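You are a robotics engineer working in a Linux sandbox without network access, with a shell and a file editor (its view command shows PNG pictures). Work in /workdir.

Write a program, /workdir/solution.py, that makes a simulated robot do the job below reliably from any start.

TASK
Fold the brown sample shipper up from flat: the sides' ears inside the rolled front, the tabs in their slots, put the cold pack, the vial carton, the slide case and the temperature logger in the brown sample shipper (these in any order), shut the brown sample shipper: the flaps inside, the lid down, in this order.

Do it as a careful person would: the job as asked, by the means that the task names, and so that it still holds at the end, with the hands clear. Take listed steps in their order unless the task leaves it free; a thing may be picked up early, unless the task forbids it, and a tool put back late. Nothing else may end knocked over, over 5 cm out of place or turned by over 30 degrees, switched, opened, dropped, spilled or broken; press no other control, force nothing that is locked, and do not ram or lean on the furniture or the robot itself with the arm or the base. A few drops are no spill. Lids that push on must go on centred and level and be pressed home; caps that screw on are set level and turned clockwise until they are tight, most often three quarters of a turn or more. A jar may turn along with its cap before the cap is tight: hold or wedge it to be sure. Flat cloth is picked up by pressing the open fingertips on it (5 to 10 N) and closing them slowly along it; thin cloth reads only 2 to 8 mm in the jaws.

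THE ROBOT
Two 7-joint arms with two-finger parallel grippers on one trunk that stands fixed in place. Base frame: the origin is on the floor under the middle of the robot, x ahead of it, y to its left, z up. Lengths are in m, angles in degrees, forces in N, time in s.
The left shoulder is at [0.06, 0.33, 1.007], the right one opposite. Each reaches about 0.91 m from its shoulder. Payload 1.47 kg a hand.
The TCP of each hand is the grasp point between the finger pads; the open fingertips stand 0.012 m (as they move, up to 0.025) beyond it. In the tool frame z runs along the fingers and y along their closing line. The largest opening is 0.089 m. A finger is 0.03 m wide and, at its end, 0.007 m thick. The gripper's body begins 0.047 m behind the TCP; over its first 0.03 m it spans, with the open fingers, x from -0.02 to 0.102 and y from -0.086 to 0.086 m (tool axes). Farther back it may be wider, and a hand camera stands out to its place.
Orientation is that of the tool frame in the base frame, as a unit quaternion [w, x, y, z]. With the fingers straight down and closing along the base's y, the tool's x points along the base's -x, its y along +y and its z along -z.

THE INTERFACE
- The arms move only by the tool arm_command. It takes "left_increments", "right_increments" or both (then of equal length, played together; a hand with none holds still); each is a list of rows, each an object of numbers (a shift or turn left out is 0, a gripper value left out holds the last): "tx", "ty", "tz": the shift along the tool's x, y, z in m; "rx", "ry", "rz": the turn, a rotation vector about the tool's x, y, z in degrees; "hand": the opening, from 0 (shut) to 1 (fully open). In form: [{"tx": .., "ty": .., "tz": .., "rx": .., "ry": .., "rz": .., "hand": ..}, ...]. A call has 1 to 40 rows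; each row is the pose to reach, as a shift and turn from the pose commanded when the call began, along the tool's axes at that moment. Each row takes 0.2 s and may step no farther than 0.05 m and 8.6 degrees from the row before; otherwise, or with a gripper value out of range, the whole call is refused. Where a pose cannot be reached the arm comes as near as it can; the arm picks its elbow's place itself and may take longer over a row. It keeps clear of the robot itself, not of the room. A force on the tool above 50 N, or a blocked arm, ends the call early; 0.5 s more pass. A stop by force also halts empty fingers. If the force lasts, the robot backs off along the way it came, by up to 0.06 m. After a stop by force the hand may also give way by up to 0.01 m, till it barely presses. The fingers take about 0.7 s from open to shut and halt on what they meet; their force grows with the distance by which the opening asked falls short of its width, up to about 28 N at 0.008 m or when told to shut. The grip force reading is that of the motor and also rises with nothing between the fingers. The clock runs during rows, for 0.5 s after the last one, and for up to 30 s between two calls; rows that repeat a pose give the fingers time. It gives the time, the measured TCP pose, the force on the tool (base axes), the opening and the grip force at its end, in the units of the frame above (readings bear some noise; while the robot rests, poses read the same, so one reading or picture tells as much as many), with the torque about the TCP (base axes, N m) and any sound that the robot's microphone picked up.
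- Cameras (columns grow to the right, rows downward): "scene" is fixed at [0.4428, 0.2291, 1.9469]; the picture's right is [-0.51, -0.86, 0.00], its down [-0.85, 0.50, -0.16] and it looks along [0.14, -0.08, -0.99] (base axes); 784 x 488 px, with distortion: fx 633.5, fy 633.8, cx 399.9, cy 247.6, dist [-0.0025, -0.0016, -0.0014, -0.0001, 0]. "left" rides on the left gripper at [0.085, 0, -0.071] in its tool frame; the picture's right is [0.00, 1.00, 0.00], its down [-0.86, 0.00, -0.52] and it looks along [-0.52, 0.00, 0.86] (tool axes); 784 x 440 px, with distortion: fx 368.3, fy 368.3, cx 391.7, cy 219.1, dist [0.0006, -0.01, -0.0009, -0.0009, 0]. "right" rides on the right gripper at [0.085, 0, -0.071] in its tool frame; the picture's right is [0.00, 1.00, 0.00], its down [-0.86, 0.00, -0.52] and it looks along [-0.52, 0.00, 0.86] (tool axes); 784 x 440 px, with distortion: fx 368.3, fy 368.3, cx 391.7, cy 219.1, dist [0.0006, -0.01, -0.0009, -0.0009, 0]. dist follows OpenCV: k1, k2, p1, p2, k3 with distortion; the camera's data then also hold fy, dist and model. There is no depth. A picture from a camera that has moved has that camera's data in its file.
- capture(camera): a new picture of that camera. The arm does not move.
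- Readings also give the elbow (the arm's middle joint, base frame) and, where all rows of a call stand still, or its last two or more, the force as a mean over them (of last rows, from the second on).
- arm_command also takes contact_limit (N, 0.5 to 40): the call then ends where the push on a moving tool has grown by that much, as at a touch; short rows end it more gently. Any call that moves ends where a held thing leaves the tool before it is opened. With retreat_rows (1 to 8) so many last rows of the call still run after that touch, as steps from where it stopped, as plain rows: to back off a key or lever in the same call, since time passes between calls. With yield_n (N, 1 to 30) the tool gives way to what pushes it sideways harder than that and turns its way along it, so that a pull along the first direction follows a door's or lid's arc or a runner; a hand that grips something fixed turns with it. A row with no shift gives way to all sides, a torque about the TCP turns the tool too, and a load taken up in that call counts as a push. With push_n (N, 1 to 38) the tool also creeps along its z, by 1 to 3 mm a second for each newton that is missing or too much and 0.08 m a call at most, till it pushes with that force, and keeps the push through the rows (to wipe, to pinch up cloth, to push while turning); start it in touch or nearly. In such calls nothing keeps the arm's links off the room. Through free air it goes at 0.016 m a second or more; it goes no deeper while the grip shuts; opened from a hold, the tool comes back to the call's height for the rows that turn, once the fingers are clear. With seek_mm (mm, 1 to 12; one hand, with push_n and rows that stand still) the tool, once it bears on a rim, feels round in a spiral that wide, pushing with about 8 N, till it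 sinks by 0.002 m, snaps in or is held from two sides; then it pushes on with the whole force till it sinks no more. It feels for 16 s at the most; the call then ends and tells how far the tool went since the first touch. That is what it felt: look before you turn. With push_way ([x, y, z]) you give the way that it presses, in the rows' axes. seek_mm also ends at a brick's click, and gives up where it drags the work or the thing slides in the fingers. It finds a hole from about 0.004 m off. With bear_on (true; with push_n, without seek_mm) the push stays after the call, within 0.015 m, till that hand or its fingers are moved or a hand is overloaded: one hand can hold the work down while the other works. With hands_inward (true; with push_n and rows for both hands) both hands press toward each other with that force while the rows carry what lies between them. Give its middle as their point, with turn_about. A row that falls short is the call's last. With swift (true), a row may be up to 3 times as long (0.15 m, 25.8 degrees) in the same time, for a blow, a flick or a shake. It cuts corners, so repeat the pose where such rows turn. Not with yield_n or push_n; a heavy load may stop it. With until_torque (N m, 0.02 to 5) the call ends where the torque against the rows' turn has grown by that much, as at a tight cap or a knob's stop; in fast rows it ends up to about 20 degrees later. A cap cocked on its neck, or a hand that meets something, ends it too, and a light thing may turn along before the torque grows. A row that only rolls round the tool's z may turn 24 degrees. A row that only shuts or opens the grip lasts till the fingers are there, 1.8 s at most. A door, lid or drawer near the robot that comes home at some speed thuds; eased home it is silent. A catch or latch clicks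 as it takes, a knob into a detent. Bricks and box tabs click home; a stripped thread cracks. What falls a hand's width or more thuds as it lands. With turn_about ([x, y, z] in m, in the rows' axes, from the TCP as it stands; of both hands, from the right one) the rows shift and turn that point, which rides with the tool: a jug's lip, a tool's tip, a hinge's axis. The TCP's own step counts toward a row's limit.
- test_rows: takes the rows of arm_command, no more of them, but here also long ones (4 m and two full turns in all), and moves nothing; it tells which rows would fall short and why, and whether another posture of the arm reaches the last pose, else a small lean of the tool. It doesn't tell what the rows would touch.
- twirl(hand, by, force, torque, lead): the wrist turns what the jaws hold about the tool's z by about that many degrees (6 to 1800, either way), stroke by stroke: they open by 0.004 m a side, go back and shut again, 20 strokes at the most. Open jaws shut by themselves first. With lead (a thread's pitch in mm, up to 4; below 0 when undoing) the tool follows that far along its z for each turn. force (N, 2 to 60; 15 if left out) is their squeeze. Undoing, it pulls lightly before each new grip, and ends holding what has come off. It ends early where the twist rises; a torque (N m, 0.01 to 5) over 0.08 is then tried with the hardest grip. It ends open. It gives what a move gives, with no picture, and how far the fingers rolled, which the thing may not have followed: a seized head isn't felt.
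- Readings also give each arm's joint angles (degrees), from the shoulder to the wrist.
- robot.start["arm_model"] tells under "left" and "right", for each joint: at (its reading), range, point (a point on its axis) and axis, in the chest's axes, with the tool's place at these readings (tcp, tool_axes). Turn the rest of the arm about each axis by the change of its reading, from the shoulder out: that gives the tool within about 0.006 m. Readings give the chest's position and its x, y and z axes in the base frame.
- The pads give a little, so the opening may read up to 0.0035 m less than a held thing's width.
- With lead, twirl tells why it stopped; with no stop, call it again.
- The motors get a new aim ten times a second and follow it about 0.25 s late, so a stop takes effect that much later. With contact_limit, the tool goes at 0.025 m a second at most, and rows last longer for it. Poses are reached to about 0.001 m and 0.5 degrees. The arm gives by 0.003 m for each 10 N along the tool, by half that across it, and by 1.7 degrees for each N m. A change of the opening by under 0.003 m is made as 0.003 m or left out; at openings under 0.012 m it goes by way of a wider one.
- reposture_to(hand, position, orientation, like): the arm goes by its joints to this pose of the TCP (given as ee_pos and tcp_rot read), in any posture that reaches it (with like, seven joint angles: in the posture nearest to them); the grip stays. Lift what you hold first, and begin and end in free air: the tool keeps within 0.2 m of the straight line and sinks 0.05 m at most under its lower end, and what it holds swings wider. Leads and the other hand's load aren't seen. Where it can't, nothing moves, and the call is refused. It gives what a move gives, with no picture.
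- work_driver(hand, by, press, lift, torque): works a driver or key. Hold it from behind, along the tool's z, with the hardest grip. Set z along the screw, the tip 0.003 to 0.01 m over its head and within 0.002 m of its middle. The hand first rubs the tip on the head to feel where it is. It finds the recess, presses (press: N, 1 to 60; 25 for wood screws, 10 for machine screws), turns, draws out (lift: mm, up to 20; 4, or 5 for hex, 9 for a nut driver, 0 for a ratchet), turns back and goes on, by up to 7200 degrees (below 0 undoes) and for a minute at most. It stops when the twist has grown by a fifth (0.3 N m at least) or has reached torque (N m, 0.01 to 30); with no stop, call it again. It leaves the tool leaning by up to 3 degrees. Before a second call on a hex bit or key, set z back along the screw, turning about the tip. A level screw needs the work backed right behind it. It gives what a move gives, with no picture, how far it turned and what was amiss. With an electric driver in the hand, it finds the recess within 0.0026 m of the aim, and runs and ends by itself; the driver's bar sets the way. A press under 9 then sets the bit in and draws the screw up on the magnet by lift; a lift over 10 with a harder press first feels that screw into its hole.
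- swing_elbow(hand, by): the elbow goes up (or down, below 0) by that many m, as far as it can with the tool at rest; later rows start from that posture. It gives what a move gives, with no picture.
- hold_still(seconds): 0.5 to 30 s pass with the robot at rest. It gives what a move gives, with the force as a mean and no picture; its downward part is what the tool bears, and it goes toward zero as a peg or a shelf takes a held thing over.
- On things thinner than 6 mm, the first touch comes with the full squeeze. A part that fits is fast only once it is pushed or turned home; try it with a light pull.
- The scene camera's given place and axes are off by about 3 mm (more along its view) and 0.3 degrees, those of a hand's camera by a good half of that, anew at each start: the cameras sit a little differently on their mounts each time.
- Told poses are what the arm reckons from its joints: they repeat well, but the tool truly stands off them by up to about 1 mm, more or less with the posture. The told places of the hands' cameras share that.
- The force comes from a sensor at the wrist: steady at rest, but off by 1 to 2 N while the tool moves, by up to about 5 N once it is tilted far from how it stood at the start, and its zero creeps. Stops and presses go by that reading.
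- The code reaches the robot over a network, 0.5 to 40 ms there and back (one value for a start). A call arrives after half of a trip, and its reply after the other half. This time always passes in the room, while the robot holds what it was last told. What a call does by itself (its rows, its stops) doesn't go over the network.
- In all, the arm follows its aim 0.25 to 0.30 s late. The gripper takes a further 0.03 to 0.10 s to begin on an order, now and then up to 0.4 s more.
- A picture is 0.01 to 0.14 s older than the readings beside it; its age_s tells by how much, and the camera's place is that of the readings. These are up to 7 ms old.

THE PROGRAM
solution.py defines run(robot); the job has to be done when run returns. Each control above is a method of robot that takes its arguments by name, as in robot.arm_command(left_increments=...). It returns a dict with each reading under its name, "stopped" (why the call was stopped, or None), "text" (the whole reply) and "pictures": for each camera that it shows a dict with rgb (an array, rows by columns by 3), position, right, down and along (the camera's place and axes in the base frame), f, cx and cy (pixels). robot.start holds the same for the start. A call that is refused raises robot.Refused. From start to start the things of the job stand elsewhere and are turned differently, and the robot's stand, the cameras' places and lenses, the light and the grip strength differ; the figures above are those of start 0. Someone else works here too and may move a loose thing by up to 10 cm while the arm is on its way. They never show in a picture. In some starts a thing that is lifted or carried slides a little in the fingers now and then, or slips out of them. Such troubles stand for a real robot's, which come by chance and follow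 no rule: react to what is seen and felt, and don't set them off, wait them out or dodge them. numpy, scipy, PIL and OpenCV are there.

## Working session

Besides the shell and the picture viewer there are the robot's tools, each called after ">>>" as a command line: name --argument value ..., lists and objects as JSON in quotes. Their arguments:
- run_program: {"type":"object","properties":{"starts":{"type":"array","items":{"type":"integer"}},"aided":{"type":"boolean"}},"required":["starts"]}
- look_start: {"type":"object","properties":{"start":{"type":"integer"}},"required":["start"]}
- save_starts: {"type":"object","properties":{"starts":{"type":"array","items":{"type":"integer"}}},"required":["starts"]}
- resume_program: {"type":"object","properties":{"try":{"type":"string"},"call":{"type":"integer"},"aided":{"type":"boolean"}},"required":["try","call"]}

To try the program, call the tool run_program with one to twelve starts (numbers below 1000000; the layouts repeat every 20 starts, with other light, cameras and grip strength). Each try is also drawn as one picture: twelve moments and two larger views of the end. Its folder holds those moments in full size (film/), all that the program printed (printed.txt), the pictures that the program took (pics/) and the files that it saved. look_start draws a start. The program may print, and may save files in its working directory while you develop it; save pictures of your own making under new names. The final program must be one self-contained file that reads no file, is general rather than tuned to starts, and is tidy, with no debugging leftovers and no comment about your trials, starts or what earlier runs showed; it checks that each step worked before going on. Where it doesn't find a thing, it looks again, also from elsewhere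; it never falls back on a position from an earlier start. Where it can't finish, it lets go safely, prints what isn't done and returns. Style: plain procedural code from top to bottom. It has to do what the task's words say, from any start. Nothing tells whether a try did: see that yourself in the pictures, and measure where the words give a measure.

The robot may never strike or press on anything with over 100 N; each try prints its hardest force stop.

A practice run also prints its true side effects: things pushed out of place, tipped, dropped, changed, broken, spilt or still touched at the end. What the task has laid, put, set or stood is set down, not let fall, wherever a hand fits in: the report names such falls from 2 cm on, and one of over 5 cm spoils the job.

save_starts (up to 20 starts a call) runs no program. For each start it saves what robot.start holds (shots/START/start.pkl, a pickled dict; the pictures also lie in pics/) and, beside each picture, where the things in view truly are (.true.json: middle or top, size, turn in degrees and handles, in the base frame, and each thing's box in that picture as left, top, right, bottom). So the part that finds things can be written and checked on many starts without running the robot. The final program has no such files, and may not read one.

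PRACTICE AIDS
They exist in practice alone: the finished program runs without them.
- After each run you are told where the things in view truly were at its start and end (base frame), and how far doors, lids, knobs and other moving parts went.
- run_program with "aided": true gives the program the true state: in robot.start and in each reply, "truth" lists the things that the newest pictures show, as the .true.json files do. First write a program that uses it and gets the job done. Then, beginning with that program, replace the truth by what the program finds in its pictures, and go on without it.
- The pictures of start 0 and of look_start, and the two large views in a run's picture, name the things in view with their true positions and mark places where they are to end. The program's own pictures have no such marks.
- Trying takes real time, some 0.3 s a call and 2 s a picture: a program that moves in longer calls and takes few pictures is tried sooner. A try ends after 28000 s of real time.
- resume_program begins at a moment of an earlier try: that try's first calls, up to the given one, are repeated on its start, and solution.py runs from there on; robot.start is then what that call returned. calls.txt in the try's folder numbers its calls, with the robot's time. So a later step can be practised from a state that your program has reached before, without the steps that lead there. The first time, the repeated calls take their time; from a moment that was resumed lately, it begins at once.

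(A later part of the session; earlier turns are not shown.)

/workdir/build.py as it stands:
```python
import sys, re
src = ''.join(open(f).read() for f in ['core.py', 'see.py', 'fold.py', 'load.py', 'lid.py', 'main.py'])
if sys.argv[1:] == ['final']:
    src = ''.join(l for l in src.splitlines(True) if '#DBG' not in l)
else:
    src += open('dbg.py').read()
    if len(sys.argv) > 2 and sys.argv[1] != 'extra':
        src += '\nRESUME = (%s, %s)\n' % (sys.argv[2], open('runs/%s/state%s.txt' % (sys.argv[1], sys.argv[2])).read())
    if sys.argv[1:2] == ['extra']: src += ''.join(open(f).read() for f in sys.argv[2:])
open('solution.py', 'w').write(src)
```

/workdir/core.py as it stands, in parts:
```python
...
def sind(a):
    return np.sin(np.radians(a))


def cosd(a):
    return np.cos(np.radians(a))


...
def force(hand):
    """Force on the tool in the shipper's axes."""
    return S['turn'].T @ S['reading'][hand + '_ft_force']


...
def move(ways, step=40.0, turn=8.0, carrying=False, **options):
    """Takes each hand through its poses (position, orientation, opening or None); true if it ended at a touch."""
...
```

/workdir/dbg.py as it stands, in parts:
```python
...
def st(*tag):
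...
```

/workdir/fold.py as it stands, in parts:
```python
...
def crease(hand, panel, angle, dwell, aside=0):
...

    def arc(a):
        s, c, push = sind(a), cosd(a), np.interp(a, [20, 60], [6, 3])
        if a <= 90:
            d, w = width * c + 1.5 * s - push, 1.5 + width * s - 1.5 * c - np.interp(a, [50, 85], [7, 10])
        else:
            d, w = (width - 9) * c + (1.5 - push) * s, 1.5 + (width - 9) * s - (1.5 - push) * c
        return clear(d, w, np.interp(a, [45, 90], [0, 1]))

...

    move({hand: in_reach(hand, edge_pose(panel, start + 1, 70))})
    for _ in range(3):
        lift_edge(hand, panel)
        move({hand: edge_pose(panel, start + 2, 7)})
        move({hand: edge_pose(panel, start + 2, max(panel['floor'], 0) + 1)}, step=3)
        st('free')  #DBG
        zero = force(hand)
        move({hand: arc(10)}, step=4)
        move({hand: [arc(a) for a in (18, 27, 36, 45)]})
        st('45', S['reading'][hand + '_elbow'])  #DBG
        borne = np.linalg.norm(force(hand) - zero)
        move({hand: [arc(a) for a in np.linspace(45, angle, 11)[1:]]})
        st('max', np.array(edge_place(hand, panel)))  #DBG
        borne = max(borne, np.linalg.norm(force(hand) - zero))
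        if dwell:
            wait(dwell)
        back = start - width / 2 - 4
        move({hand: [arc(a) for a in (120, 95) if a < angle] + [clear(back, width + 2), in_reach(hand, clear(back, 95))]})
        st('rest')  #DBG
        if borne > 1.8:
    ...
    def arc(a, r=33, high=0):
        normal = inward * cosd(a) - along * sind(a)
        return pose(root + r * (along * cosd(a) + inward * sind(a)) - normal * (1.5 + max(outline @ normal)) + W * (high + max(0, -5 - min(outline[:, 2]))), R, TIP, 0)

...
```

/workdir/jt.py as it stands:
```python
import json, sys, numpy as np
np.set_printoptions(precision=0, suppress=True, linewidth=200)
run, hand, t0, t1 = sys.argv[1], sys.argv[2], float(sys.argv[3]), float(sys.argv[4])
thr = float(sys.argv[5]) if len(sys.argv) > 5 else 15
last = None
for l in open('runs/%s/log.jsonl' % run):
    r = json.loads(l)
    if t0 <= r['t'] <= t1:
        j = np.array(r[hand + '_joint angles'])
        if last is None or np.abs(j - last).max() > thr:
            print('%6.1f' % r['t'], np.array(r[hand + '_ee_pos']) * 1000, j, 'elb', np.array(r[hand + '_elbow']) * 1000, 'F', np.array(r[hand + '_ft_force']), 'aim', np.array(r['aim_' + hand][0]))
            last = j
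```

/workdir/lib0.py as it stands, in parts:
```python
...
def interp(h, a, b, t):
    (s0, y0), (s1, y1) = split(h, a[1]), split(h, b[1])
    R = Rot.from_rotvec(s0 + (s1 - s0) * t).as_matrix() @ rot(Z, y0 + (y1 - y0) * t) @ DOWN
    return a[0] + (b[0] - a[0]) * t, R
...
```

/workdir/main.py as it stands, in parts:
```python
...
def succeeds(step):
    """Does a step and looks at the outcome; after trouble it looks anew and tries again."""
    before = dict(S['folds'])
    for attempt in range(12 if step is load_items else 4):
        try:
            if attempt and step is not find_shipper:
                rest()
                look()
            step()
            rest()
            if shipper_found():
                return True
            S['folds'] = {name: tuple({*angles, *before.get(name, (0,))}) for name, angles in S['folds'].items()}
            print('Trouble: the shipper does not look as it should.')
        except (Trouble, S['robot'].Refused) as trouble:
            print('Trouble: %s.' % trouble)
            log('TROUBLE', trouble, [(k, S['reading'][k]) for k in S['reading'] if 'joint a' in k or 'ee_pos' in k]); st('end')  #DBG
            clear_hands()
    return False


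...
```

```bash
cd /workdir && python3 jt.py 053_start71 left 104 111 0; python3 jt.py 053_start71 right 104 111 0; echo; python3 jt.py 053_start71 left 149 155 0; python3 jt.py 053_start71 right 149 155 0; for f in runs/05[2-8]_start*/log.txt; do sed -n '/===== 2/,/===== 3/p' $f | grep " free \| 45 " | head -2 | sed 's/\[.*\]//' | cut -c7-80 | tr '\n' ' '; echo $f; done | cut -c1-200
```

```text
 104.2 [231. 100. 895.] [  57.  -31.   -4.  158.   -2.   54. -130.] elb [   4.  421. 1285.] F [-16.   2.   1.] aim [235.  98. 897.]
 107.0 [218. 100. 900.] [  57.  -34.   -2.  159.   -2.   55. -128.] elb [  -4.  434. 1278.] F [-0.  0. -0.] aim [216. 100. 900.]
 107.9 [218. 100. 882.] [  57.  -32.   -2.  161.   -2.   51. -128.] elb [   1.  425. 1283.] F [-0.  0.  0.] aim [217. 100. 882.]
 109.0 [218. 100. 876.] [  57.  -32.   -2.  162.   -2.   50. -128.] elb [   3.  423. 1284.] F [-0.  0.  0.] aim [217. 100. 876.]
 110.5 [229. 100. 874.] [  57.  -29.   -3.  160.   -2.   50. -129.] elb [   9.  414. 1288.] F [-1.  0. -0.] aim [232.  99. 875.]
 104.2 [380.  76. 881.] [  53.    5.   -3.  136.   83.   22. -111.] elb [ 108. -271. 1295.] F [11.  2. 22.] aim [368.  74. 863.]
 107.0 [380.  76. 881.] [  52.    5.   -3.  135.   81.   23. -109.] elb [ 109. -271. 1295.] F [-0. -2. 25.] aim [375.  74. 863.]
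 107.9 [380.  76. 881.] [  52.    5.   -3.  135.   81.   23. -109.] elb [ 110. -271. 1295.] F [-0. -1. 25.] aim [375.  74. 863.]
 109.0 [380.  76. 881.] [  52.    5.   -3.  135.   81.   23. -109.] elb [ 110. -271. 1295.] F [-0. -0. 25.] aim [375.  74. 863.]
 110.5 [382.  76. 882.] [  52.    5.   -3.  135.   82.   23. -110.] elb [ 109. -271. 1295.] F [ 0. -0.  1.] aim [375.  74. 863.]

 149.9 [224. 102. 899.] [  60.  -34.   -5.  159.   -4.   55. -128.] elb [   3.  436. 1279.] F [-1.  0. -0.] aim [225. 102. 900.]
 150.7 [226. 102. 882.] [  60.  -32.   -6.  160.   -4.   51. -128.] elb [   9.  427. 1284.] F [-0.  0. -0.] aim [226. 102. 882.]
 151.6 [226. 102. 876.] [  60.  -31.   -6.  161.   -4.   50. -128.] elb [  11.  423. 1285.] F [-1.  0. -0.] aim [226. 102. 876.]
 153.0 [234. 101. 875.] [  59.  -29.   -7.  160.   -4.   50. -130.] elb [  16.  415. 1289.] F [-18.   1.   5.] aim [240. 101. 875.]
 154.4 [247. 100. 898.] [  58.  -30.   -8.  156.   -5.   54. -131.] elb [  13.  419. 1287.] F [-5. -0. -3.] aim [250. 100. 900.]
 149.9 [389.  76. 881.] [  46.    6.    2.  134.   80.   22. -108.] elb [ 115. -270. 1293.] F [ 3. -1. 26.] aim [383.  73. 862.]
 150.7 [389.  76. 881.] [  46.    6.    2.  134.   80.   22. -108.] elb [ 115. -270. 1293.] F [ 3.  0. 26.] aim [383.  73. 862.]
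 151.6 [389.  76. 881.] [  46.    6.    2.  134.   80.   22. -108.] elb [ 115. -270. 1293.] F [ 3.  0. 26.] aim [383.  73. 862.]
 153.0 [391.  76. 881.] [  46.    6.    2.  134.   80.   22. -108.] elb [ 115. -269. 1293.] F [ 7.  2. 24.] aim [383.  73. 862.]
 154.4 [391.  76. 881.] [  46.    6.    2.  134.   80.   22. -108.] elb [ 115. -270. 1293.] F [ 6.  1. 24.] aim [383.  73. 862.]
free L(-0 0 0) R(-2 -3 28) LS=9 | (1 1) -1.3  45  L(-8 0 -0) R(-0 -2 28) LS=41 | (2 1) -1.3  runs/052_start22/log.txt
free L(0 0 0) R(-4 -1 29) LS=9 45  L(-7 -0 -1) R(-2 -1 28) LS=40 runs/052_start27/log.txt
free L(-0 -0 0) R(0 -1 25) LS=10 45  L(-10 2 2) R(2 1 24) LS=42 runs/052_start28/log.txt
free L(0 -1 0) R(-3 -3 28) LS=10 45  L(-7 -0 -1) R(-2 -2 27) LS=41 runs/052_start29/log.txt
free L(-0 -0 0) R(-1 -3 27) LS=10 45  L(-8 0 -0) R(0 -3 26) LS=41 runs/052_start30/log.txt
free L(0 -0 -0) R(2 -1 26) LS=10 45  L(-9 -0 1) R(3 -0 26) LS=42 | (3 0) -1.2  runs/052_start31/log.txt
free L(0 -0 0) R(2 2 25) LS=8 45  L(-9 1 1) R(3 2 25) LS=41 runs/052_start32/log.txt
free L(-0 -0 -0) R(2 -1 26) LS=10 45  L(-11 1 3) R(2 0 26) LS=43 runs/052_start34/log.txt
free L(-0 -0 0) R(2 -2 30) LS=10 45  L(-12 1 3) R(2 -2 29) LS=41 runs/053_start68/log.txt
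free L(0 -0 0) R(-1 -3 29) LS=10 45  L(-10 0 1) R(2 -1 27) LS=40 runs/053_start69/log.txt
free L(-0 0 0) R(-0 -1 25) LS=9 free L(-1 -0 -0) R(3 1 26) LS=17 runs/053_start71/log.txt
free L(-0 -0 -0) R(2 -0 25) LS=10 45  L(-10 0 1) R(2 0 25) LS=42 runs/053_start75/log.txt
free L(-0 0 0) R(3 -1 26) LS=10 45  L(-10 -1 2) R(3 -0 26) LS=43 runs/053_start76/log.txt
free L(-0 -0 -0) R(3 -1 26) LS=10 45  L(-13 2 4) R(3 -1 26) LS=41 runs/053_start77/log.txt
free L(0 0 -0) R(-0 -2 30) LS=9 45  L(-11 1 2) R(3 0 29) LS=41 runs/053_start78/log.txt
free L(-0 -0 0) R(-1 -3 27) LS=10 45  L(-10 1 1) R(1 -1 26) LS=41 runs/053_start79/log.txt
runs/054_start75/log.txt
runs/055_start69/log.txt
runs/056_start69/log.txt
free L(1 0 -0) R(-1 -3 28) LS=11 45  L(-7 1 -1) R(-0 -2 27) LS=42 | (3 -1) -0.4  runs/057_start100/log.txt
free L(-0 -0 0) R(-1 -5 29) LS=10 45  L(-10 1 1) R(1 -3 28) LS=40 runs/057_start101/log.txt
free L(0 0 0) R(5 3 25) LS=10 45  L(-10 1 2) R(5 3 25) LS=43 runs/057_start103/log.txt
free L(0 -0 -0) R(-6 -3 28) LS=10 45  L(-6 0 -3) R(-2 -2 26) LS=37 runs/057_start104/log.txt
free L(-0 0 0) R(1 -2 28) LS=11 45  L(-7 1 -1) R(1 -2 28) LS=41 runs/057_start105/log.txt
free L(0 -0 -0) R(5 -0 27) LS=10 45  L(-13 -0 4) R(5 0 26) LS=43 runs/057_start113/log.txt
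free L(0 -0 0) R(-2 -3 27) LS=11 45  L(-7 -0 -1) R(0 -2 27) LS=42 | (3 -0) -0.4  runs/058_start100/log.txt
free L(-0 0 0) R(4 2 26) LS=10 45  L(-12 1 3) R(4 2 25) LS=42 runs/058_start103/log.txt
free L(0 0 -0) R(-6 -4 30) LS=9 45  L(-6 1 -2) R(-3 -4 28) LS=40 runs/058_start104/log.txt
free L(-0 -0 0) R(1 -1 28) LS=11 45  L(-10 -0 2) R(1 -1 27) LS=42 runs/058_start105/log.txt
free L(0 -0 0) R(1 -3 27) LS=11 45  L(-9 -1 1) R(2 -2 27) LS=43 runs/058_start106/log.txt
free L(-0 0 -0) R(-3 -5 29) LS=10 45  L(-10 1 1) R(0 -3 28) LS=40 | (3 -1) -0.6  runs/058_start120/log.txt
```

```bash
cd /workdir && python3 - <<'E'
def sub(f, a, b, n=1):
    s = open(f).read(); assert s.count(a) >= 1, (f, a); open(f, 'w').write(s.replace(a, b) if n == 0 else s.replace(a, b, n))
sub('fold.py', """    def arc(a):
        s, c, push = sind(a), cosd(a), np.interp(a, [20, 60], [6, 3])""", """    def arc(a, preload=3):
        s, c, push = sind(a), cosd(a), np.interp(a, [20, 60], [preload, 3])""")
sub('fold.py', """        move({hand: arc(10)}, step=4)
        move({hand: [arc(a) for a in (18, 27, 36, 45)]})""", """        for preload in (3, 4.5, 6):
            move({hand: arc(10, preload)}, step=3)
            st('preload', preload)  #DBG
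            if (force(hand) - zero) @ panel['out'] > 9:
                break
        move({hand: [arc(a, preload) for a in (18, 27, 36, 45)]})""")
sub('fold.py', "move({hand: [arc(a) for a in np.linspace(45, angle, 11)[1:]]})", "move({hand: [arc(a, preload) for a in np.linspace(45, angle, 11)[1:]]})")
sub('main.py', "range(12 if step is load_items else 4)", "range(12 if step is load_items else 6)")
E
python3 build.py
```

```text
(no output)
```

>>> run_program --starts '[211,71,29,220,216,217]' --aided true

```text
start 211: the program ran to its end; ended at 785 s after 527 calls; force stops 0; side effects: none; picture: runs/060_start211/film.png
truly, at the start (base frame, m): brown sample shipper middle [0.364, 0.125, 0.851], turned -4.0 degrees; cold pack middle [0.337, -0.121, 0.858], turned -80.0 degrees; brown sample shipper inside top [0.364, 0.127, 0.853], turned -4.0 degrees; vial carton middle [0.415, -0.096, 0.861], turned -148.0 degrees; slide case middle [0.482, -0.094, 0.858], turned -81.0 degrees; temperature logger middle [0.562, -0.109, 0.858], turned -105.0 degrees; brown sample shipper right side middle [0.463, 0.119, 0.851], turned to 0.0 degrees (shut 90.0, open 0.0); brown sample shipper back wall middle [0.371, 0.239, 0.851], turned to -0.0 degrees (shut 90.0, open 0.0); brown sample shipper left side middle [0.265, 0.131, 0.851], turned to -0.0 degrees (shut 90.0, open 0.0); brown sample shipper front wall middle [0.357, 0.011, 0.851], turned to -0.0 degrees (shut 90.0, open 0.0); brown sample shipper right back ear middle [0.469, 0.233, 0.851], turned to 0.0 degrees (shut 90.0, open 0.0); brown sample shipper left back ear middle [0.272, 0.245, 0.851], turned to 0.0 degrees (shut 90.0, open 0.0); brown sample shipper wall top middle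 [0.355, -0.015, 0.851], turned to 0.0 degrees (shut 90.0, open 0.0); brown sample shipper right front ear middle [0.455, 0.003, 0.851], turned to -0.0 degrees (shut 90.0, open 0.0); brown sample shipper left front ear middle [0.258, 0.015, 0.851], turned to -0.0 degrees (shut 90.0, open 0.0); brown sample shipper inner wall middle [0.354, -0.04, 0.851], turned to 0.0 degrees (shut 90.0, open 0.0)
truly, at the end (base frame, m): brown sample shipper middle [0.359, -0.103, 0.851], turned -3.0 degrees; brown sample shipper inside top [0.359, -0.102, 0.853], turned -3.0 degrees; brown sample shipper wall top middle [0.354, -0.192, 0.896], turned to 93.0 degrees (shut 90.0, open 0.0); thumb nut middle [0.351, -0.453, 0.876], turned -90.0 degrees; brown sample shipper front wall middle [0.354, -0.195, 0.874], turned to 89.4 degrees (shut 90.0, open 0.0); brown sample shipper left front ear middle [0.306, -0.189, 0.874], turned to 89.6 degrees (shut 90.0, open 0.0); brown sample shipper inner wall middle [0.354, -0.188, 0.874], turned to 86.1 degrees (shut 90.0, open 0.0); thumb nut middle [0.435, -0.453, 0.876], turned -90.0 degrees; thermometer middle [0.519, -0.453, 0.904], turned -90.0 degrees; purple vial middle [0.351, -0.495, 0.876], turned -90.0 degrees; red vial middle [0.393, -0.495, 0.876], turned -90.0 degrees; pipette plunger middle [0.64, -0.35, 1.096], slid to -0.0 (shut 0.0, open 0.014); yellow vial middle [0.435, -0.495, 0.876], turned -90.0 degrees; hand pipette middle [0.64, -0.35, 0.985], turned -90.0 degrees; brown sample shipper lid middle [0.359, -0.099, 0.893], turned to 91.7 degrees (shut 90.0, open 0.0); vial holder middle [0.435, -0.495, 0.888], turned -90.0 degrees
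truly, parts that move: brown sample shipper right side turns from 90 (shut) to 0 (open) degrees: 0 at the start, 0 to 135.5 on the way, 89.5 at the end; brown sample shipper back wall turns from 90 (shut) to 0 (open) degrees: -0 at the start, -1.9 to 90.6 on the way, 90.6 at the end; brown sample shipper left side turns from 90 (shut) to 0 (open) degrees: -0 at the start, -0.1 to 139.1 on the way, 89.5 at the end; brown sample shipper front wall turns from 90 (shut) to 0 (open) degrees: -0 at the start, -0.1 to 90.8 on the way, 89.4 at the end; brown sample shipper right back ear turns from 90 (shut) to 0 (open) degrees: 0 at the start, -2.2 to 161.9 on the way, 91.8 at the end; brown sample shipper left back ear turns from 90 (shut) to 0 (open) degrees: 0 at the start, -9.6 to 161.7 on the way, 90.7 at the end; brown sample shipper wall top turns from 90 (shut) to 0 (open) degrees: 0 at the start, 0 to 95 on the way, 93 at the end; brown sample shipper right front ear turns from 90 (shut) to 0 (open) degrees: -0 at the start, -2.2 to 161.5 on the way, 89.6 at the end
The shipper is folded, loaded and shut.

start 71: the program ran to its end; ended at 796 s after 536 calls; force stops 0; side effects: none; picture: runs/060_start71/film.png
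truly, at the start (base frame, m): brown sample shipper middle [0.364, 0.125, 0.851], turned -4.0 degrees; cold pack middle [0.337, -0.121, 0.858], turned -80.0 degrees; brown sample shipper inside top [0.364, 0.127, 0.853], turned -4.0 degrees; vial carton middle [0.415, -0.096, 0.861], turned -148.0 degrees; slide case middle [0.482, -0.094, 0.858], turned -81.0 degrees; temperature logger middle [0.562, -0.109, 0.858], turned -105.0 degrees; brown sample shipper back wall middle [0.371, 0.239, 0.851], turned to -0.0 degrees (shut 90.0, open 0.0); brown sample shipper left side middle [0.265, 0.131, 0.851], turned to -0.0 degrees (shut 90.0, open 0.0); brown sample shipper right side middle [0.463, 0.119, 0.851], turned to 0.0 degrees (shut 90.0, open 0.0); brown sample shipper left back ear middle [0.272, 0.245, 0.851], turned to 0.0 degrees (shut 90.0, open 0.0); brown sample shipper right back ear middle [0.469, 0.233, 0.851], turned to 0.0 degrees (shut 90.0, open 0.0); brown sample shipper front wall middle [0.357, 0.011, 0.851], turned to -0.0 degrees (shut 90.0, open 0.0); brown sample shipper inner wall middle [0.354, -0.04, 0.851], turned to 0.0 degrees (shut 90.0, open 0.0); brown sample shipper wall top middle [0.355, -0.015, 0.851], turned to 0.0 degrees (shut 90.0, open 0.0); brown sample shipper left front ear middle [0.258, 0.015, 0.851], turned to -0.0 degrees (shut 90.0, open 0.0); brown sample shipper right front ear middle [0.455, 0.003, 0.851], turned to -0.0 degrees (shut 90.0, open 0.0)
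truly, at the end (base frame, m): brown sample shipper middle [0.356, -0.102, 0.851], turned -3.0 degrees; brown sample shipper inside top [0.356, -0.1, 0.853], turned -3.0 degrees; brown sample shipper wall top middle [0.351, -0.191, 0.896], turned to 91.3 degrees (shut 90.0, open 0.0); thumb nut middle [0.351, -0.453, 0.876], turned -90.0 degrees; brown sample shipper front wall middle [0.351, -0.194, 0.874], turned to 89.4 degrees (shut 90.0, open 0.0); brown sample shipper inner wall middle [0.352, -0.187, 0.874], turned to 87.7 degrees (shut 90.0, open 0.0); brown sample shipper lid flap middle [0.352, -0.18, 0.873], turned to 100.8 degrees (shut 90.0, open 0.0); thumb nut middle [0.435, -0.453, 0.876], turned -90.0 degrees; thermometer middle [0.519, -0.453, 0.904], turned -90.0 degrees; purple vial middle [0.351, -0.495, 0.876], turned -90.0 degrees; red vial middle [0.393, -0.495, 0.876], turned -90.0 degrees; pipette plunger middle [0.64, -0.35, 1.096], slid to -0.0 (shut 0.0, open 0.014); yellow vial middle [0.435, -0.495, 0.876], turned -90.0 degrees; hand pipette middle [0.64, -0.35, 0.985], turned -90.0 degrees; brown sample shipper lid middle [0.356, -0.098, 0.894], turned to 91.2 degrees (shut 90.0, open 0.0); vial holder middle [0.435, -0.495, 0.888], turned -90.0 degrees
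truly, parts that move: brown sample shipper back wall turns from 90 (shut) to 0 (open) degrees: -0 at the start, -1.9 to 90.6 on the way, 90.6 at the end; brown sample shipper left side turns from 90 (shut) to 0 (open) degrees: -0 at the start, -0.1 to 139.9 on the way, 89.4 at the end; brown sample shipper right side turns from 90 (shut) to 0 (open) degrees: 0 at the start, 0 to 135.3 on the way, 89.3 at the end; brown sample shipper left back ear turns from 90 (shut) to 0 (open) degrees: 0 at the start, -11.4 to 163.8 on the way, 92.4 at the end; brown sample shipper right back ear turns from 90 (shut) to 0 (open) degrees: 0 at the start, -1.9 to 160.1 on the way, 90.7 at the end; brown sample shipper front wall turns from 90 (shut) to 0 (open) degrees: -0 at the start, -0.2 to 90.7 on the way, 89.4 at the end; brown sample shipper inner wall turns from 90 (shut) to 0 (open) degrees: 0 at the start, 0 to 139.1 on the way, 87.7 at the end; brown sample shipper wall top turns from 90 (shut) to 0 (open) degrees: 0 at the start, 0 to 93.4 on the way, 91.3 at the end
The shipper is folded, loaded and shut.

start 29: the program ran to its end; ended at 782 s after 533 calls; force stops 0; side effects: none; picture: runs/060_start29/film.png
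truly, at the start (base frame, m): brown sample shipper middle [0.517, 0.077, 0.851], turned -4.0 degrees; cold pack middle [0.42, -0.233, 0.858], turned -79.0 degrees; brown sample shipper inside top [0.517, 0.079, 0.853], turned -4.0 degrees; vial carton middle [0.508, -0.18, 0.861], turned -87.0 degrees; slide case middle [0.57, -0.206, 0.858], turned -102.0 degrees; temperature logger middle [0.661, -0.187, 0.858], turned -73.0 degrees; brown sample shipper left side middle [0.418, 0.084, 0.851], turned to 0.0 degrees (shut 90.0, open 0.0); brown sample shipper left back ear middle [0.426, 0.197, 0.851], turned to 0.0 degrees (shut 90.0, open 0.0); brown sample shipper left front ear middle [0.41, -0.033, 0.851], turned to -0.0 degrees (shut 90.0, open 0.0); brown sample shipper back wall middle [0.524, 0.191, 0.851], turned to -0.0 degrees (shut 90.0, open 0.0); brown sample shipper front wall middle [0.509, -0.037, 0.851], turned to -0.0 degrees (shut 90.0, open 0.0); brown sample shipper left lid wing middle [0.443, 0.309, 0.851], turned to 0.0 degrees (shut 90.0, open 0.0); brown sample shipper wall top middle [0.507, -0.063, 0.851], turned to 0.0 degrees (shut 90.0, open 0.0); brown sample shipper inner wall middle [0.505, -0.088, 0.851], turned to 0.0 degrees (shut 90.0, open 0.0); brown sample shipper right side middle [0.616, 0.07, 0.851], turned to 0.0 degrees (shut 90.0, open 0.0); brown sample shipper lid middle [0.532, 0.3, 0.851], turned to 0.0 degrees (shut 90.0, open 0.0)
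truly, at the end (base frame, m): brown sample shipper middle [0.51, -0.107, 0.851], turned -3.0 degrees; brown sample shipper inside top [0.51, -0.105, 0.853], turned -3.0 degrees; brown sample shipper left front ear middle [0.457, -0.192, 0.874], turned to 89.6 degrees (shut 90.0, open 0.0); brown sample shipper wall top middle [0.505, -0.195, 0.896], turned to 92.4 degrees (shut 90.0, open 0.0); brown sample shipper front wall middle [0.505, -0.199, 0.874], turned to 89.4 degrees (shut 90.0, open 0.0); brown sample shipper inner wall middle [0.505, -0.191, 0.874], turned to 86.7 degrees (shut 90.0, open 0.0); brown sample shipper lid flap middle [0.506, -0.185, 0.874], turned to 100.1 degrees (shut 90.0, open 0.0); brown sample shipper left side middle [0.434, -0.102, 0.874], turned to 89.4 degrees (shut 90.0, open 0.0); brown sample shipper left lid wing middle [0.438, -0.101, 0.876], turned to 87.5 degrees (shut 90.0, open 0.0); thumb nut middle [0.451, -0.553, 0.876], turned -90.0 degrees; brown sample shipper lid middle [0.511, -0.102, 0.894], turned to 91.1 degrees (shut 90.0, open 0.0); purple vial middle [0.451, -0.595, 0.876], turned -90.0 degrees; thumb nut middle [0.535, -0.553, 0.876], turned -90.0 degrees; red vial middle [0.493, -0.595, 0.876], turned -90.0 degrees; thermometer middle [0.619, -0.553, 0.904], turned -90.0 degrees; brown sample shipper right lid wing middle [0.583, -0.109, 0.876], turned to 87.5 degrees (shut 90.0, open 0.0)
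truly, parts that move: brown sample shipper left side turns from 90 (shut) to 0 (open) degrees: 0 at the start, 0 to 137.4 on the way, 89.4 at the end; brown sample shipper left back ear turns from 90 (shut) to 0 (open) degrees: 0 at the start, -6.2 to 161.5 on the way, 91.6 at the end; brown sample shipper left front ear turns from 90 (shut) to 0 (open) degrees: -0 at the start, -6.2 to 162.8 on the way, 89.6 at the end; brown sample shipper back wall turns from 90 (shut) to 0 (open) degrees: -0 at the start, -1.9 to 0.3 on the way, -1.9 at the end; brown sample shipper front wall turns from 90 (shut) to 0 (open) degrees: -0 at the start, -0.1 to 90.8 on the way, 89.4 at the end; brown sample shipper left lid wing turns from 90 (shut) to 0 (open) degrees: 0 at the start, 0 to 100.6 on the way, 87.5 at the end; brown sample shipper wall top turns from 90 (shut) to 0 (open) degrees: 0 at the start, 0 to 94.6 on the way, 92.4 at the end; brown sample shipper inner wall turns from 90 (shut) to 0 (open) degrees: 0 at the start, 0 to 140.8 on the way, 86.7 at the end
The shipper is folded, loaded and shut.

start 220: the program ran to its end; ended at 908 s after 574 calls; force stops 0; side effects: none; picture: runs/060_start220/film.png
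truly, at the start (base frame, m): brown sample shipper middle [0.582, 0.273, 0.851], turned 0.0 degrees; cold pack middle [0.534, -0.124, 0.858], turned -85.0 degrees; brown sample shipper inside top [0.582, 0.274, 0.853], turned 0.0 degrees; vial carton middle [0.564, -0.013, 0.861], turned 33.0 degrees; slide case middle [0.628, -0.052, 0.858], turned -91.0 degrees; temperature logger middle [0.73, -0.018, 0.858], turned -74.0 degrees; brown sample shipper left front ear middle [0.483, 0.157, 0.851], turned to -0.0 degrees (shut 90.0, open 0.0); brown sample shipper left side middle [0.483, 0.273, 0.851], turned to 0.0 degrees (shut 90.0, open 0.0); brown sample shipper left back ear middle [0.484, 0.387, 0.851], turned to 0.0 degrees (shut 90.0, open 0.0); brown sample shipper front wall middle [0.582, 0.158, 0.851], turned to -0.0 degrees (shut 90.0, open 0.0); brown sample shipper wall top middle [0.582, 0.132, 0.851], turned to 0.0 degrees (shut 90.0, open 0.0); brown sample shipper inner wall middle [0.581, 0.107, 0.851], turned to 0.0 degrees (shut 90.0, open 0.0); brown sample shipper back wall middle [0.583, 0.387, 0.851], turned to -0.0 degrees (shut 90.0, open 0.0); brown sample shipper left lid wing middle [0.495, 0.5, 0.851], turned to 0.0 degrees (shut 90.0, open 0.0); thumb nut middle [0.501, -0.403, 0.876], turned -90.0 degrees; brown sample shipper right front ear middle [0.681, 0.155, 0.851], turned to -0.0 degrees (shut 90.0, open 0.0)
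truly, at the end (base frame, m): brown sample shipper middle [0.542, -0.166, 0.851], turned -1.0 degrees; brown sample shipper inside top [0.542, -0.164, 0.853], turned -1.0 degrees; brown sample shipper left front ear middle [0.492, -0.254, 0.874], turned to 89.6 degrees (shut 90.0, open 0.0); thumb nut middle [0.501, -0.403, 0.876], turned -90.0 degrees; brown sample shipper wall top middle [0.54, -0.255, 0.896], turned to 91.8 degrees (shut 90.0, open 0.0); purple vial middle [0.501, -0.445, 0.876], turned -90.0 degrees; brown sample shipper left side middle [0.465, -0.165, 0.874], turned to 89.3 degrees (shut 90.0, open 0.0); brown sample shipper left lid wing middle [0.469, -0.163, 0.876], turned to 87.5 degrees (shut 90.0, open 0.0); brown sample shipper front wall middle [0.54, -0.258, 0.874], turned to 89.4 degrees (shut 90.0, open 0.0); brown sample shipper inner wall middle [0.54, -0.251, 0.874], turned to 87.3 degrees (shut 90.0, open 0.0); brown sample shipper lid flap middle [0.54, -0.244, 0.874], turned to 100.8 degrees (shut 90.0, open 0.0); red vial middle [0.543, -0.445, 0.876], turned -90.0 degrees; brown sample shipper lid middle [0.542, -0.162, 0.894], turned to 91.1 degrees (shut 90.0, open 0.0); thumb nut middle [0.585, -0.403, 0.876], turned -90.0 degrees; blue vial middle [0.543, -0.487, 0.876], turned -90.0 degrees; yellow vial middle [0.585, -0.445, 0.876], turned -90.0 degrees
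truly, parts that move: brown sample shipper left front ear turns from 90 (shut) to 0 (open) degrees: -0 at the start, -12.3 to 165.6 on the way, 89.6 at the end; brown sample shipper left side turns from 90 (shut) to 0 (open) degrees: 0 at the start, 0 to 140.3 on the way, 89.3 at the end; brown sample shipper left back ear turns from 90 (shut) to 0 (open) degrees: 0 at the start, -12.2 to 161.7 on the way, 91.7 at the end; brown sample shipper front wall turns from 90 (shut) to 0 (open) degrees: -0 at the start, -0.2 to 90.8 on the way, 89.4 at the end; brown sample shipper wall top turns from 90 (shut) to 0 (open) degrees: 0 at the start, 0 to 93.9 on the way, 91.8 at the end; brown sample shipper inner wall turns from 90 (shut) to 0 (open) degrees: 0 at the start, 0 to 135.6 on the way, 87.3 at the end; brown sample shipper back wall turns from 90 (shut) to 0 (open) degrees: -0 at the start, -1.9 to 6.2 on the way, 6.2 at the end; brown sample shipper left lid wing turns from 90 (shut) to 0 (open) degrees: 0 at the start, 0 to 102.2 on the way, 87.5 at the end
Trouble: the inner wall jams.
The shipper is folded, loaded and shut.

start 216: the program ran to its end; ended at 114 s after 93 calls; force stops 0; side effects: none; picture: runs/060_start216/film.png
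truly, at the start (base frame, m): brown sample shipper middle [0.471, 0.171, 0.851], turned -19.0 degrees; cold pack middle [0.423, -0.175, 0.858], turned -69.0 degrees; brown sample shipper inside top [0.471, 0.172, 0.853], turned -19.0 degrees; vial carton middle [0.379, -0.051, 0.861], turned -177.0 degrees; slide case middle [0.525, -0.076, 0.858], turned -90.0 degrees; temperature logger middle [0.632, -0.096, 0.858], turned 160.0 degrees; brown sample shipper inner wall middle [0.418, 0.014, 0.851], turned to 0.0 degrees (shut 90.0, open 0.0); brown sample shipper wall top middle [0.426, 0.038, 0.851], turned to 0.0 degrees (shut 90.0, open 0.0); brown sample shipper front wall middle [0.434, 0.062, 0.851], turned to -0.0 degrees (shut 90.0, open 0.0); brown sample shipper left side middle [0.377, 0.202, 0.851], turned to 0.0 degrees (shut 90.0, open 0.0); brown sample shipper right front ear middle [0.527, 0.028, 0.851], turned to -0.0 degrees (shut 90.0, open 0.0); brown sample shipper left front ear middle [0.34, 0.092, 0.851], turned to -0.0 degrees (shut 90.0, open 0.0); brown sample shipper left back ear middle [0.413, 0.31, 0.851], turned to 0.0 degrees (shut 90.0, open 0.0); brown sample shipper back wall middle [0.507, 0.279, 0.851], turned to -0.0 degrees (shut 90.0, open 0.0); sample pot cap middle [0.669, 0.004, 0.901], turned -90.0 degrees; thumb nut middle [0.401, -0.453, 0.876], turned -90.0 degrees
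truly, at the end (base frame, m): brown sample shipper middle [0.466, 0.195, 0.851], turned -20.0 degrees; cold pack middle [0.423, -0.175, 0.858], turned -69.0 degrees; brown sample shipper inside top [0.467, 0.196, 0.853], turned -20.0 degrees; vial carton middle [0.379, -0.051, 0.861], turned -177.0 degrees; slide case middle [0.525, -0.076, 0.858], turned -90.0 degrees; temperature logger middle [0.632, -0.096, 0.858], turned 160.0 degrees; brown sample shipper left back ear middle [0.411, 0.335, 0.852], turned to 0.1 degrees (shut 90.0, open 0.0); thumb nut middle [0.401, -0.453, 0.876], turned -90.0 degrees; brown sample shipper left side middle [0.372, 0.228, 0.852], turned to 0.1 degrees (shut 90.0, open 0.0); purple vial middle [0.401, -0.495, 0.876], turned -90.0 degrees; thumb nut middle [0.485, -0.453, 0.876], turned -90.0 degrees; red vial middle [0.443, -0.495, 0.876], turned -90.0 degrees; brown sample shipper left lid wing middle [0.457, 0.438, 0.852], turned to 0.0 degrees (shut 90.0, open 0.0); brown sample shipper back wall middle [0.504, 0.302, 0.852], turned to 0.0 degrees (shut 90.0, open 0.0); thermometer middle [0.569, -0.453, 0.904], turned -90.0 degrees; yellow vial middle [0.485, -0.495, 0.876], turned -90.0 degrees
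truly, parts that move: brown sample shipper inner wall turns from 90 (shut) to 0 (open) degrees: 0 at the start, 0 to 0 on the way, 0 at the end; brown sample shipper wall top turns from 90 (shut) to 0 (open) degrees: 0 at the start, 0 to 0 on the way, 0 at the end; brown sample shipper front wall turns from 90 (shut) to 0 (open) degrees: -0 at the start, -0 to 0.3 on the way, 0.3 at the end; brown sample shipper left side turns from 90 (shut) to 0 (open) degrees: 0 at the start, 0 to 0.1 on the way, 0.1 at the end; brown sample shipper right front ear turns from 90 (shut) to 0 (open) degrees: -0 at the start, -0 to -0 on the way, -0 at the end; brown sample shipper left front ear turns from 90 (shut) to 0 (open) degrees: -0 at the start, -0 to -0 on the way, -0 at the end; brown sample shipper left back ear turns from 90 (shut) to 0 (open) degrees: 0 at the start, 0 to 0.1 on the way, 0.1 at the end; brown sample shipper back wall turns from 90 (shut) to 0 (open) degrees: -0 at the start, -0 to 0.1 on the way, 0 at the end
Trouble: the shipper does not look as it should.
Trouble: the shipper does not look as it should.
Trouble: the shipper does not look as it should.
Trouble: the shipper does not look as it should.
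Trouble: the shipper does not look as it should.
Trouble: the shipper does not look as it should.
Not done: raise the far side; raise the near side and bend the back ears in; bend the front ears in and crease the front; bring the front within reach; roll the front and seat its tabs; put the items in; make room for the lid; crease the near wing; crease the far wing; crease the flap; make room for the hands; tuck the flaps in and shut the lid.

start 217: the program ran to its end; ended at 779 s after 518 calls; force stops 0; side effects: none; picture: runs/060_start217/film.png
truly, at the start (base frame, m): brown sample shipper middle [0.489, 0.071, 0.851], turned -25.0 degrees; cold pack middle [0.471, -0.214, 0.858], turned -90.0 degrees; brown sample shipper inside top [0.49, 0.073, 0.853], turned -25.0 degrees; vial carton middle [0.51, -0.134, 0.861], turned -91.0 degrees; slide case middle [0.559, -0.167, 0.858], turned -89.0 degrees; temperature logger middle [0.662, -0.128, 0.858], turned 178.0 degrees; brown sample shipper left side middle [0.399, 0.112, 0.851], turned to 0.0 degrees (shut 90.0, open 0.0); brown sample shipper left back ear middle [0.446, 0.216, 0.851], turned to 0.0 degrees (shut 90.0, open 0.0); brown sample shipper left front ear middle [0.351, 0.006, 0.851], turned to -0.0 degrees (shut 90.0, open 0.0); brown sample shipper inner wall middle [0.42, -0.079, 0.851], turned to 0.0 degrees (shut 90.0, open 0.0); brown sample shipper wall top middle [0.431, -0.056, 0.851], turned to -0.0 degrees (shut 90.0, open 0.0); brown sample shipper back wall middle [0.537, 0.175, 0.851], turned to 0.0 degrees (shut 90.0, open 0.0); brown sample shipper front wall middle [0.442, -0.033, 0.851], turned to -0.0 degrees (shut 90.0, open 0.0); brown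 sample shipper left lid wing middle [0.502, 0.314, 0.851], turned to 0.0 degrees (shut 90.0, open 0.0); brown sample shipper right front ear middle [0.531, -0.076, 0.852], turned to 0.0 degrees (shut 90.0, open 0.0); brown sample shipper right side middle [0.579, 0.03, 0.851], turned to 0.0 degrees (shut 90.0, open 0.0)
truly, at the end (base frame, m): brown sample shipper middle [0.483, -0.103, 0.851], turned -1.0 degrees; brown sample shipper inside top [0.483, -0.102, 0.853], turned -1.0 degrees; brown sample shipper left front ear middle [0.434, -0.191, 0.874], turned to 89.6 degrees (shut 90.0, open 0.0); brown sample shipper wall top middle [0.482, -0.192, 0.896], turned to 91.9 degrees (shut 90.0, open 0.0); brown sample shipper front wall middle [0.482, -0.195, 0.874], turned to 89.4 degrees (shut 90.0, open 0.0); thumb nut middle [0.451, -0.503, 0.876], turned -90.0 degrees; brown sample shipper inner wall middle [0.482, -0.188, 0.874], turned to 87.2 degrees (shut 90.0, open 0.0); brown sample shipper lid flap middle [0.482, -0.181, 0.873], turned to 100.7 degrees (shut 90.0, open 0.0); brown sample shipper left side middle [0.406, -0.103, 0.874], turned to 89.4 degrees (shut 90.0, open 0.0); brown sample shipper left lid wing middle [0.41, -0.1, 0.876], turned to 87.5 degrees (shut 90.0, open 0.0); purple vial middle [0.451, -0.545, 0.876], turned -90.0 degrees; brown sample shipper lid middle [0.483, -0.099, 0.894], turned to 91.3 degrees (shut 90.0, open 0.0); thumb nut middle [0.535, -0.503, 0.876], turned -90.0 degrees; red vial middle [0.493, -0.545, 0.876], turned -90.0 degrees; yellow vial middle [0.535, -0.545, 0.876], turned -90.0 degrees; thermometer middle [0.619, -0.503, 0.904], turned -90.0 degrees
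truly, parts that move: brown sample shipper left side turns from 90 (shut) to 0 (open) degrees: 0 at the start, 0 to 140.9 on the way, 89.4 at the end; brown sample shipper left back ear turns from 90 (shut) to 0 (open) degrees: 0 at the start, -13.4 to 163.5 on the way, 91.6 at the end; brown sample shipper left front ear turns from 90 (shut) to 0 (open) degrees: -0 at the start, -13.5 to 162.9 on the way, 89.6 at the end; brown sample shipper inner wall turns from 90 (shut) to 0 (open) degrees: 0 at the start, 0 to 140.7 on the way, 87.2 at the end; brown sample shipper wall top turns from 90 (shut) to 0 (open) degrees: -0 at the start, -0 to 94 on the way, 91.9 at the end; brown sample shipper back wall turns from 90 (shut) to 0 (open) degrees: 0 at the start, -1.9 to 6 on the way, 6 at the end; brown sample shipper front wall turns from 90 (shut) to 0 (open) degrees: -0 at the start, -0.2 to 90.8 on the way, 89.4 at the end; brown sample shipper left lid wing turns from 90 (shut) to 0 (open) degrees: 0 at the start, 0 to 104.9 on the way, 87.5 at the end
The shipper is folded, loaded and shut.
```

```bash
cd /workdir && cut -c1-170 runs/060_start216/log.txt | head -50; ls runs/060_start216/pics | wc -l; ls runs/060_start216/pics | head -30 | tr '\n' ' '
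```

```text
===== 0 find the blank 0.0 call 0
   unwound left [40.0, -43.6, -23.0, 122.5, -15.6, 98.5, -144.5] None
   unwound right [40.0, -43.8, -22.8, 122.6, -15.7, 98.5, -144.1] None
search shipper [474. 172. -18.] 0.92
   found [471.7 171.3 -18.8] err [0.7 0.3 0.2] n 418 [359, 346, 47, 210, 185, 73] stray [792, 72, 660, 256, 620, 512] call 12
   unwound right [40.1, -43.9, -22.6, 122.8, -15.9, 98.4, -143.9] None
   look [471.9 171.4 -18.8] err [0.9 0.4 0.2] n 251 [359, 345, 47] stray [820, 60, 652] call 18
===== 1 raise the far side 27.7 call 18
 34.5 hold L(-2 -1 28) R(-0 -0 0) 
look failed [472.1 171.5 -18.8] 110 [3512, 0, 640]
look failed [472.1 171.5 -18.8] 110 [3512, 0, 640]
TROUBLE the shipper does not look as it should [('left_ee_pos', [0.4656, 0.244, 0.8807]), ('left_joint angles', [39.1, 12.9, -47.7, 125.0, 46.5, 75.6, -143.1]), ('right_e
 34.5 end L(-2 -1 28) R(-0 -0 0) LS=0 RS=0 LFe=0 RFe=0? LBe=0 RBe=0 FW=0 WT=0? IW=0? BW=0 LID=0 LW=0 RW=0 FL=0?
   look [470.9 175.2 -18.9] err [0.9 0.2 0.1] n 246 [355, 345, 44] stray [596, 36, 488] call 31
 48.8 hold L(-2 -1 28) R(0 -0 -0) 
look failed [471.  175.1 -18.9] 108 [3452, 0, 540]
look failed [471.  175.1 -18.9] 108 [3452, 0, 532]
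TROUBLE the shipper does not look as it should [('left_ee_pos', [0.4633, 0.248, 0.8806]), ('left_joint angles', [35.9, 11.8, -44.7, 125.5, 45.4, 75.0, -142.8]), ('right_e
 48.8 end L(-2 -1 28) R(0 -0 -0) LS=0 RS=0 LFe=0 RFe=0? LBe=0 RBe=0 FW=0 WT=0? IW=0? BW=0 LID=0 LW=0 RW=0 FL=0?
   look [470.4 179.3 -19. ] err [ 1.4  0.3 -0. ] n 246 [357, 348, 42] stray [300, 88, 372] call 44
 63.2 hold L(-2 -1 28) R(0 0 -0) 
look failed [470.5 179.4 -19.1] 107 [3108, 0, 392]
look failed [470.5 179.4 -19.1] 107 [3108, 0, 392]
TROUBLE the shipper does not look as it should [('left_ee_pos', [0.4637, 0.2521, 0.8804]), ('left_joint angles', [32.7, 11.6, -41.9, 125.1, 44.4, 75.0, -142.4]), ('right_
 63.2 end L(-2 -1 28) R(0 0 -0) LS=0 RS=0 LFe=0 RFe=0? LBe=0 RBe=0 FW=0 WT=0? IW=0? BW=0 LID=0 LW=0 RW=0 FL=0?
   look [469.6 182.9 -19.2] err [ 0.6  0.9 -0.2] n 242 [357, 348, 33] stray [196, 84, 264] call 57
 77.4 hold L(-1 -1 28) R(0 0 -0) 
look failed [470.2 183.  -19.2] 105 [2868, 0, 304]
look failed [470.2 183.  -19.2] 105 [2868, 0, 304]
TROUBLE the shipper does not look as it should [('left_ee_pos', [0.4622, 0.2557, 0.8806]), ('left_joint angles', [30.2, 11.2, -39.7, 125.1, 43.5, 75.0, -142.6]), ('right_
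 77.4 end L(-1 -1 28) R(0 0 -0) LS=0 RS=0 LFe=0 RFe=0? LBe=0 RBe=0 FW=0 WT=0? IW=0? BW=0 LID=0 LW=0 RW=0 FL=0?
   look [469.1 186.3 -19.3] err [ 1.1  0.3 -0.3] n 241 [360, 351, 31] stray [100, 60, 172] call 70
 91.7 hold L(-1 -2 27) R(-0 0 0) 
look failed [469.2 186.5 -19.4] 103 [2688, 0, 208]
look failed [469.2 186.6 -19.4] 103 [2688, 0, 208]
TROUBLE the shipper does not look as it should [('left_ee_pos', [0.463, 0.2591, 0.8804]), ('left_joint angles', [27.5, 11.2, -37.3, 124.7, 42.8, 75.1, -142.8]), ('right_e
 91.7 end L(-1 -2 27) R(-0 0 0) LS=0 RS=0 LFe=0 RFe=0? LBe=0 RBe=0 FW=0 WT=0? IW=0? BW=0 LID=0 LW=0 RW=0 FL=0?
   look [467.9 190.9 -19.5] err [ 0.9  0.9 -0.5] n 239 [357, 355, 31] stray [0, 72, 0] call 83
106.2 hold L(-1 -2 27) R(0 -0 0) 
look failed [468.  190.9 -19.5] 100 [2684, 0, 32]
look failed [468.  190.9 -19.5] 100 [2688, 0, 32]
TROUBLE the shipper does not look as it should [('left_ee_pos', [0.4607, 0.2639, 0.8805]), ('left_joint angles', [25.0, 10.7, -35.4, 125.2, 42.4, 75.0, -143.1]), ('right_
106.2 end L(-1 -2 27) R(0 -0 0) LS=0 RS=0 LFe=0 RFe=0? LBe=0 RBe=0 FW=0 WT=0? IW=0? BW=0 LID=0 LW=0 RW=0 FL=0?
90
000_left.json 000_left.png 000_right.json 000_right.png 000_scene.json 000_scene.png 003_scene.json 003_scene.png 004_left.json 004_left.png 005_right.json 005_right.png 008_left.json 008_left.png 009_right.json 009_right.png 015_right.json 015_right.png 020_scene.json 020_scene.png 021_left.json 021_left.png 022_right.json 022_right.png 028_scene.json 028_scene.png 029_left.json 029_left.png 030_right.json 030_right.png 
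```

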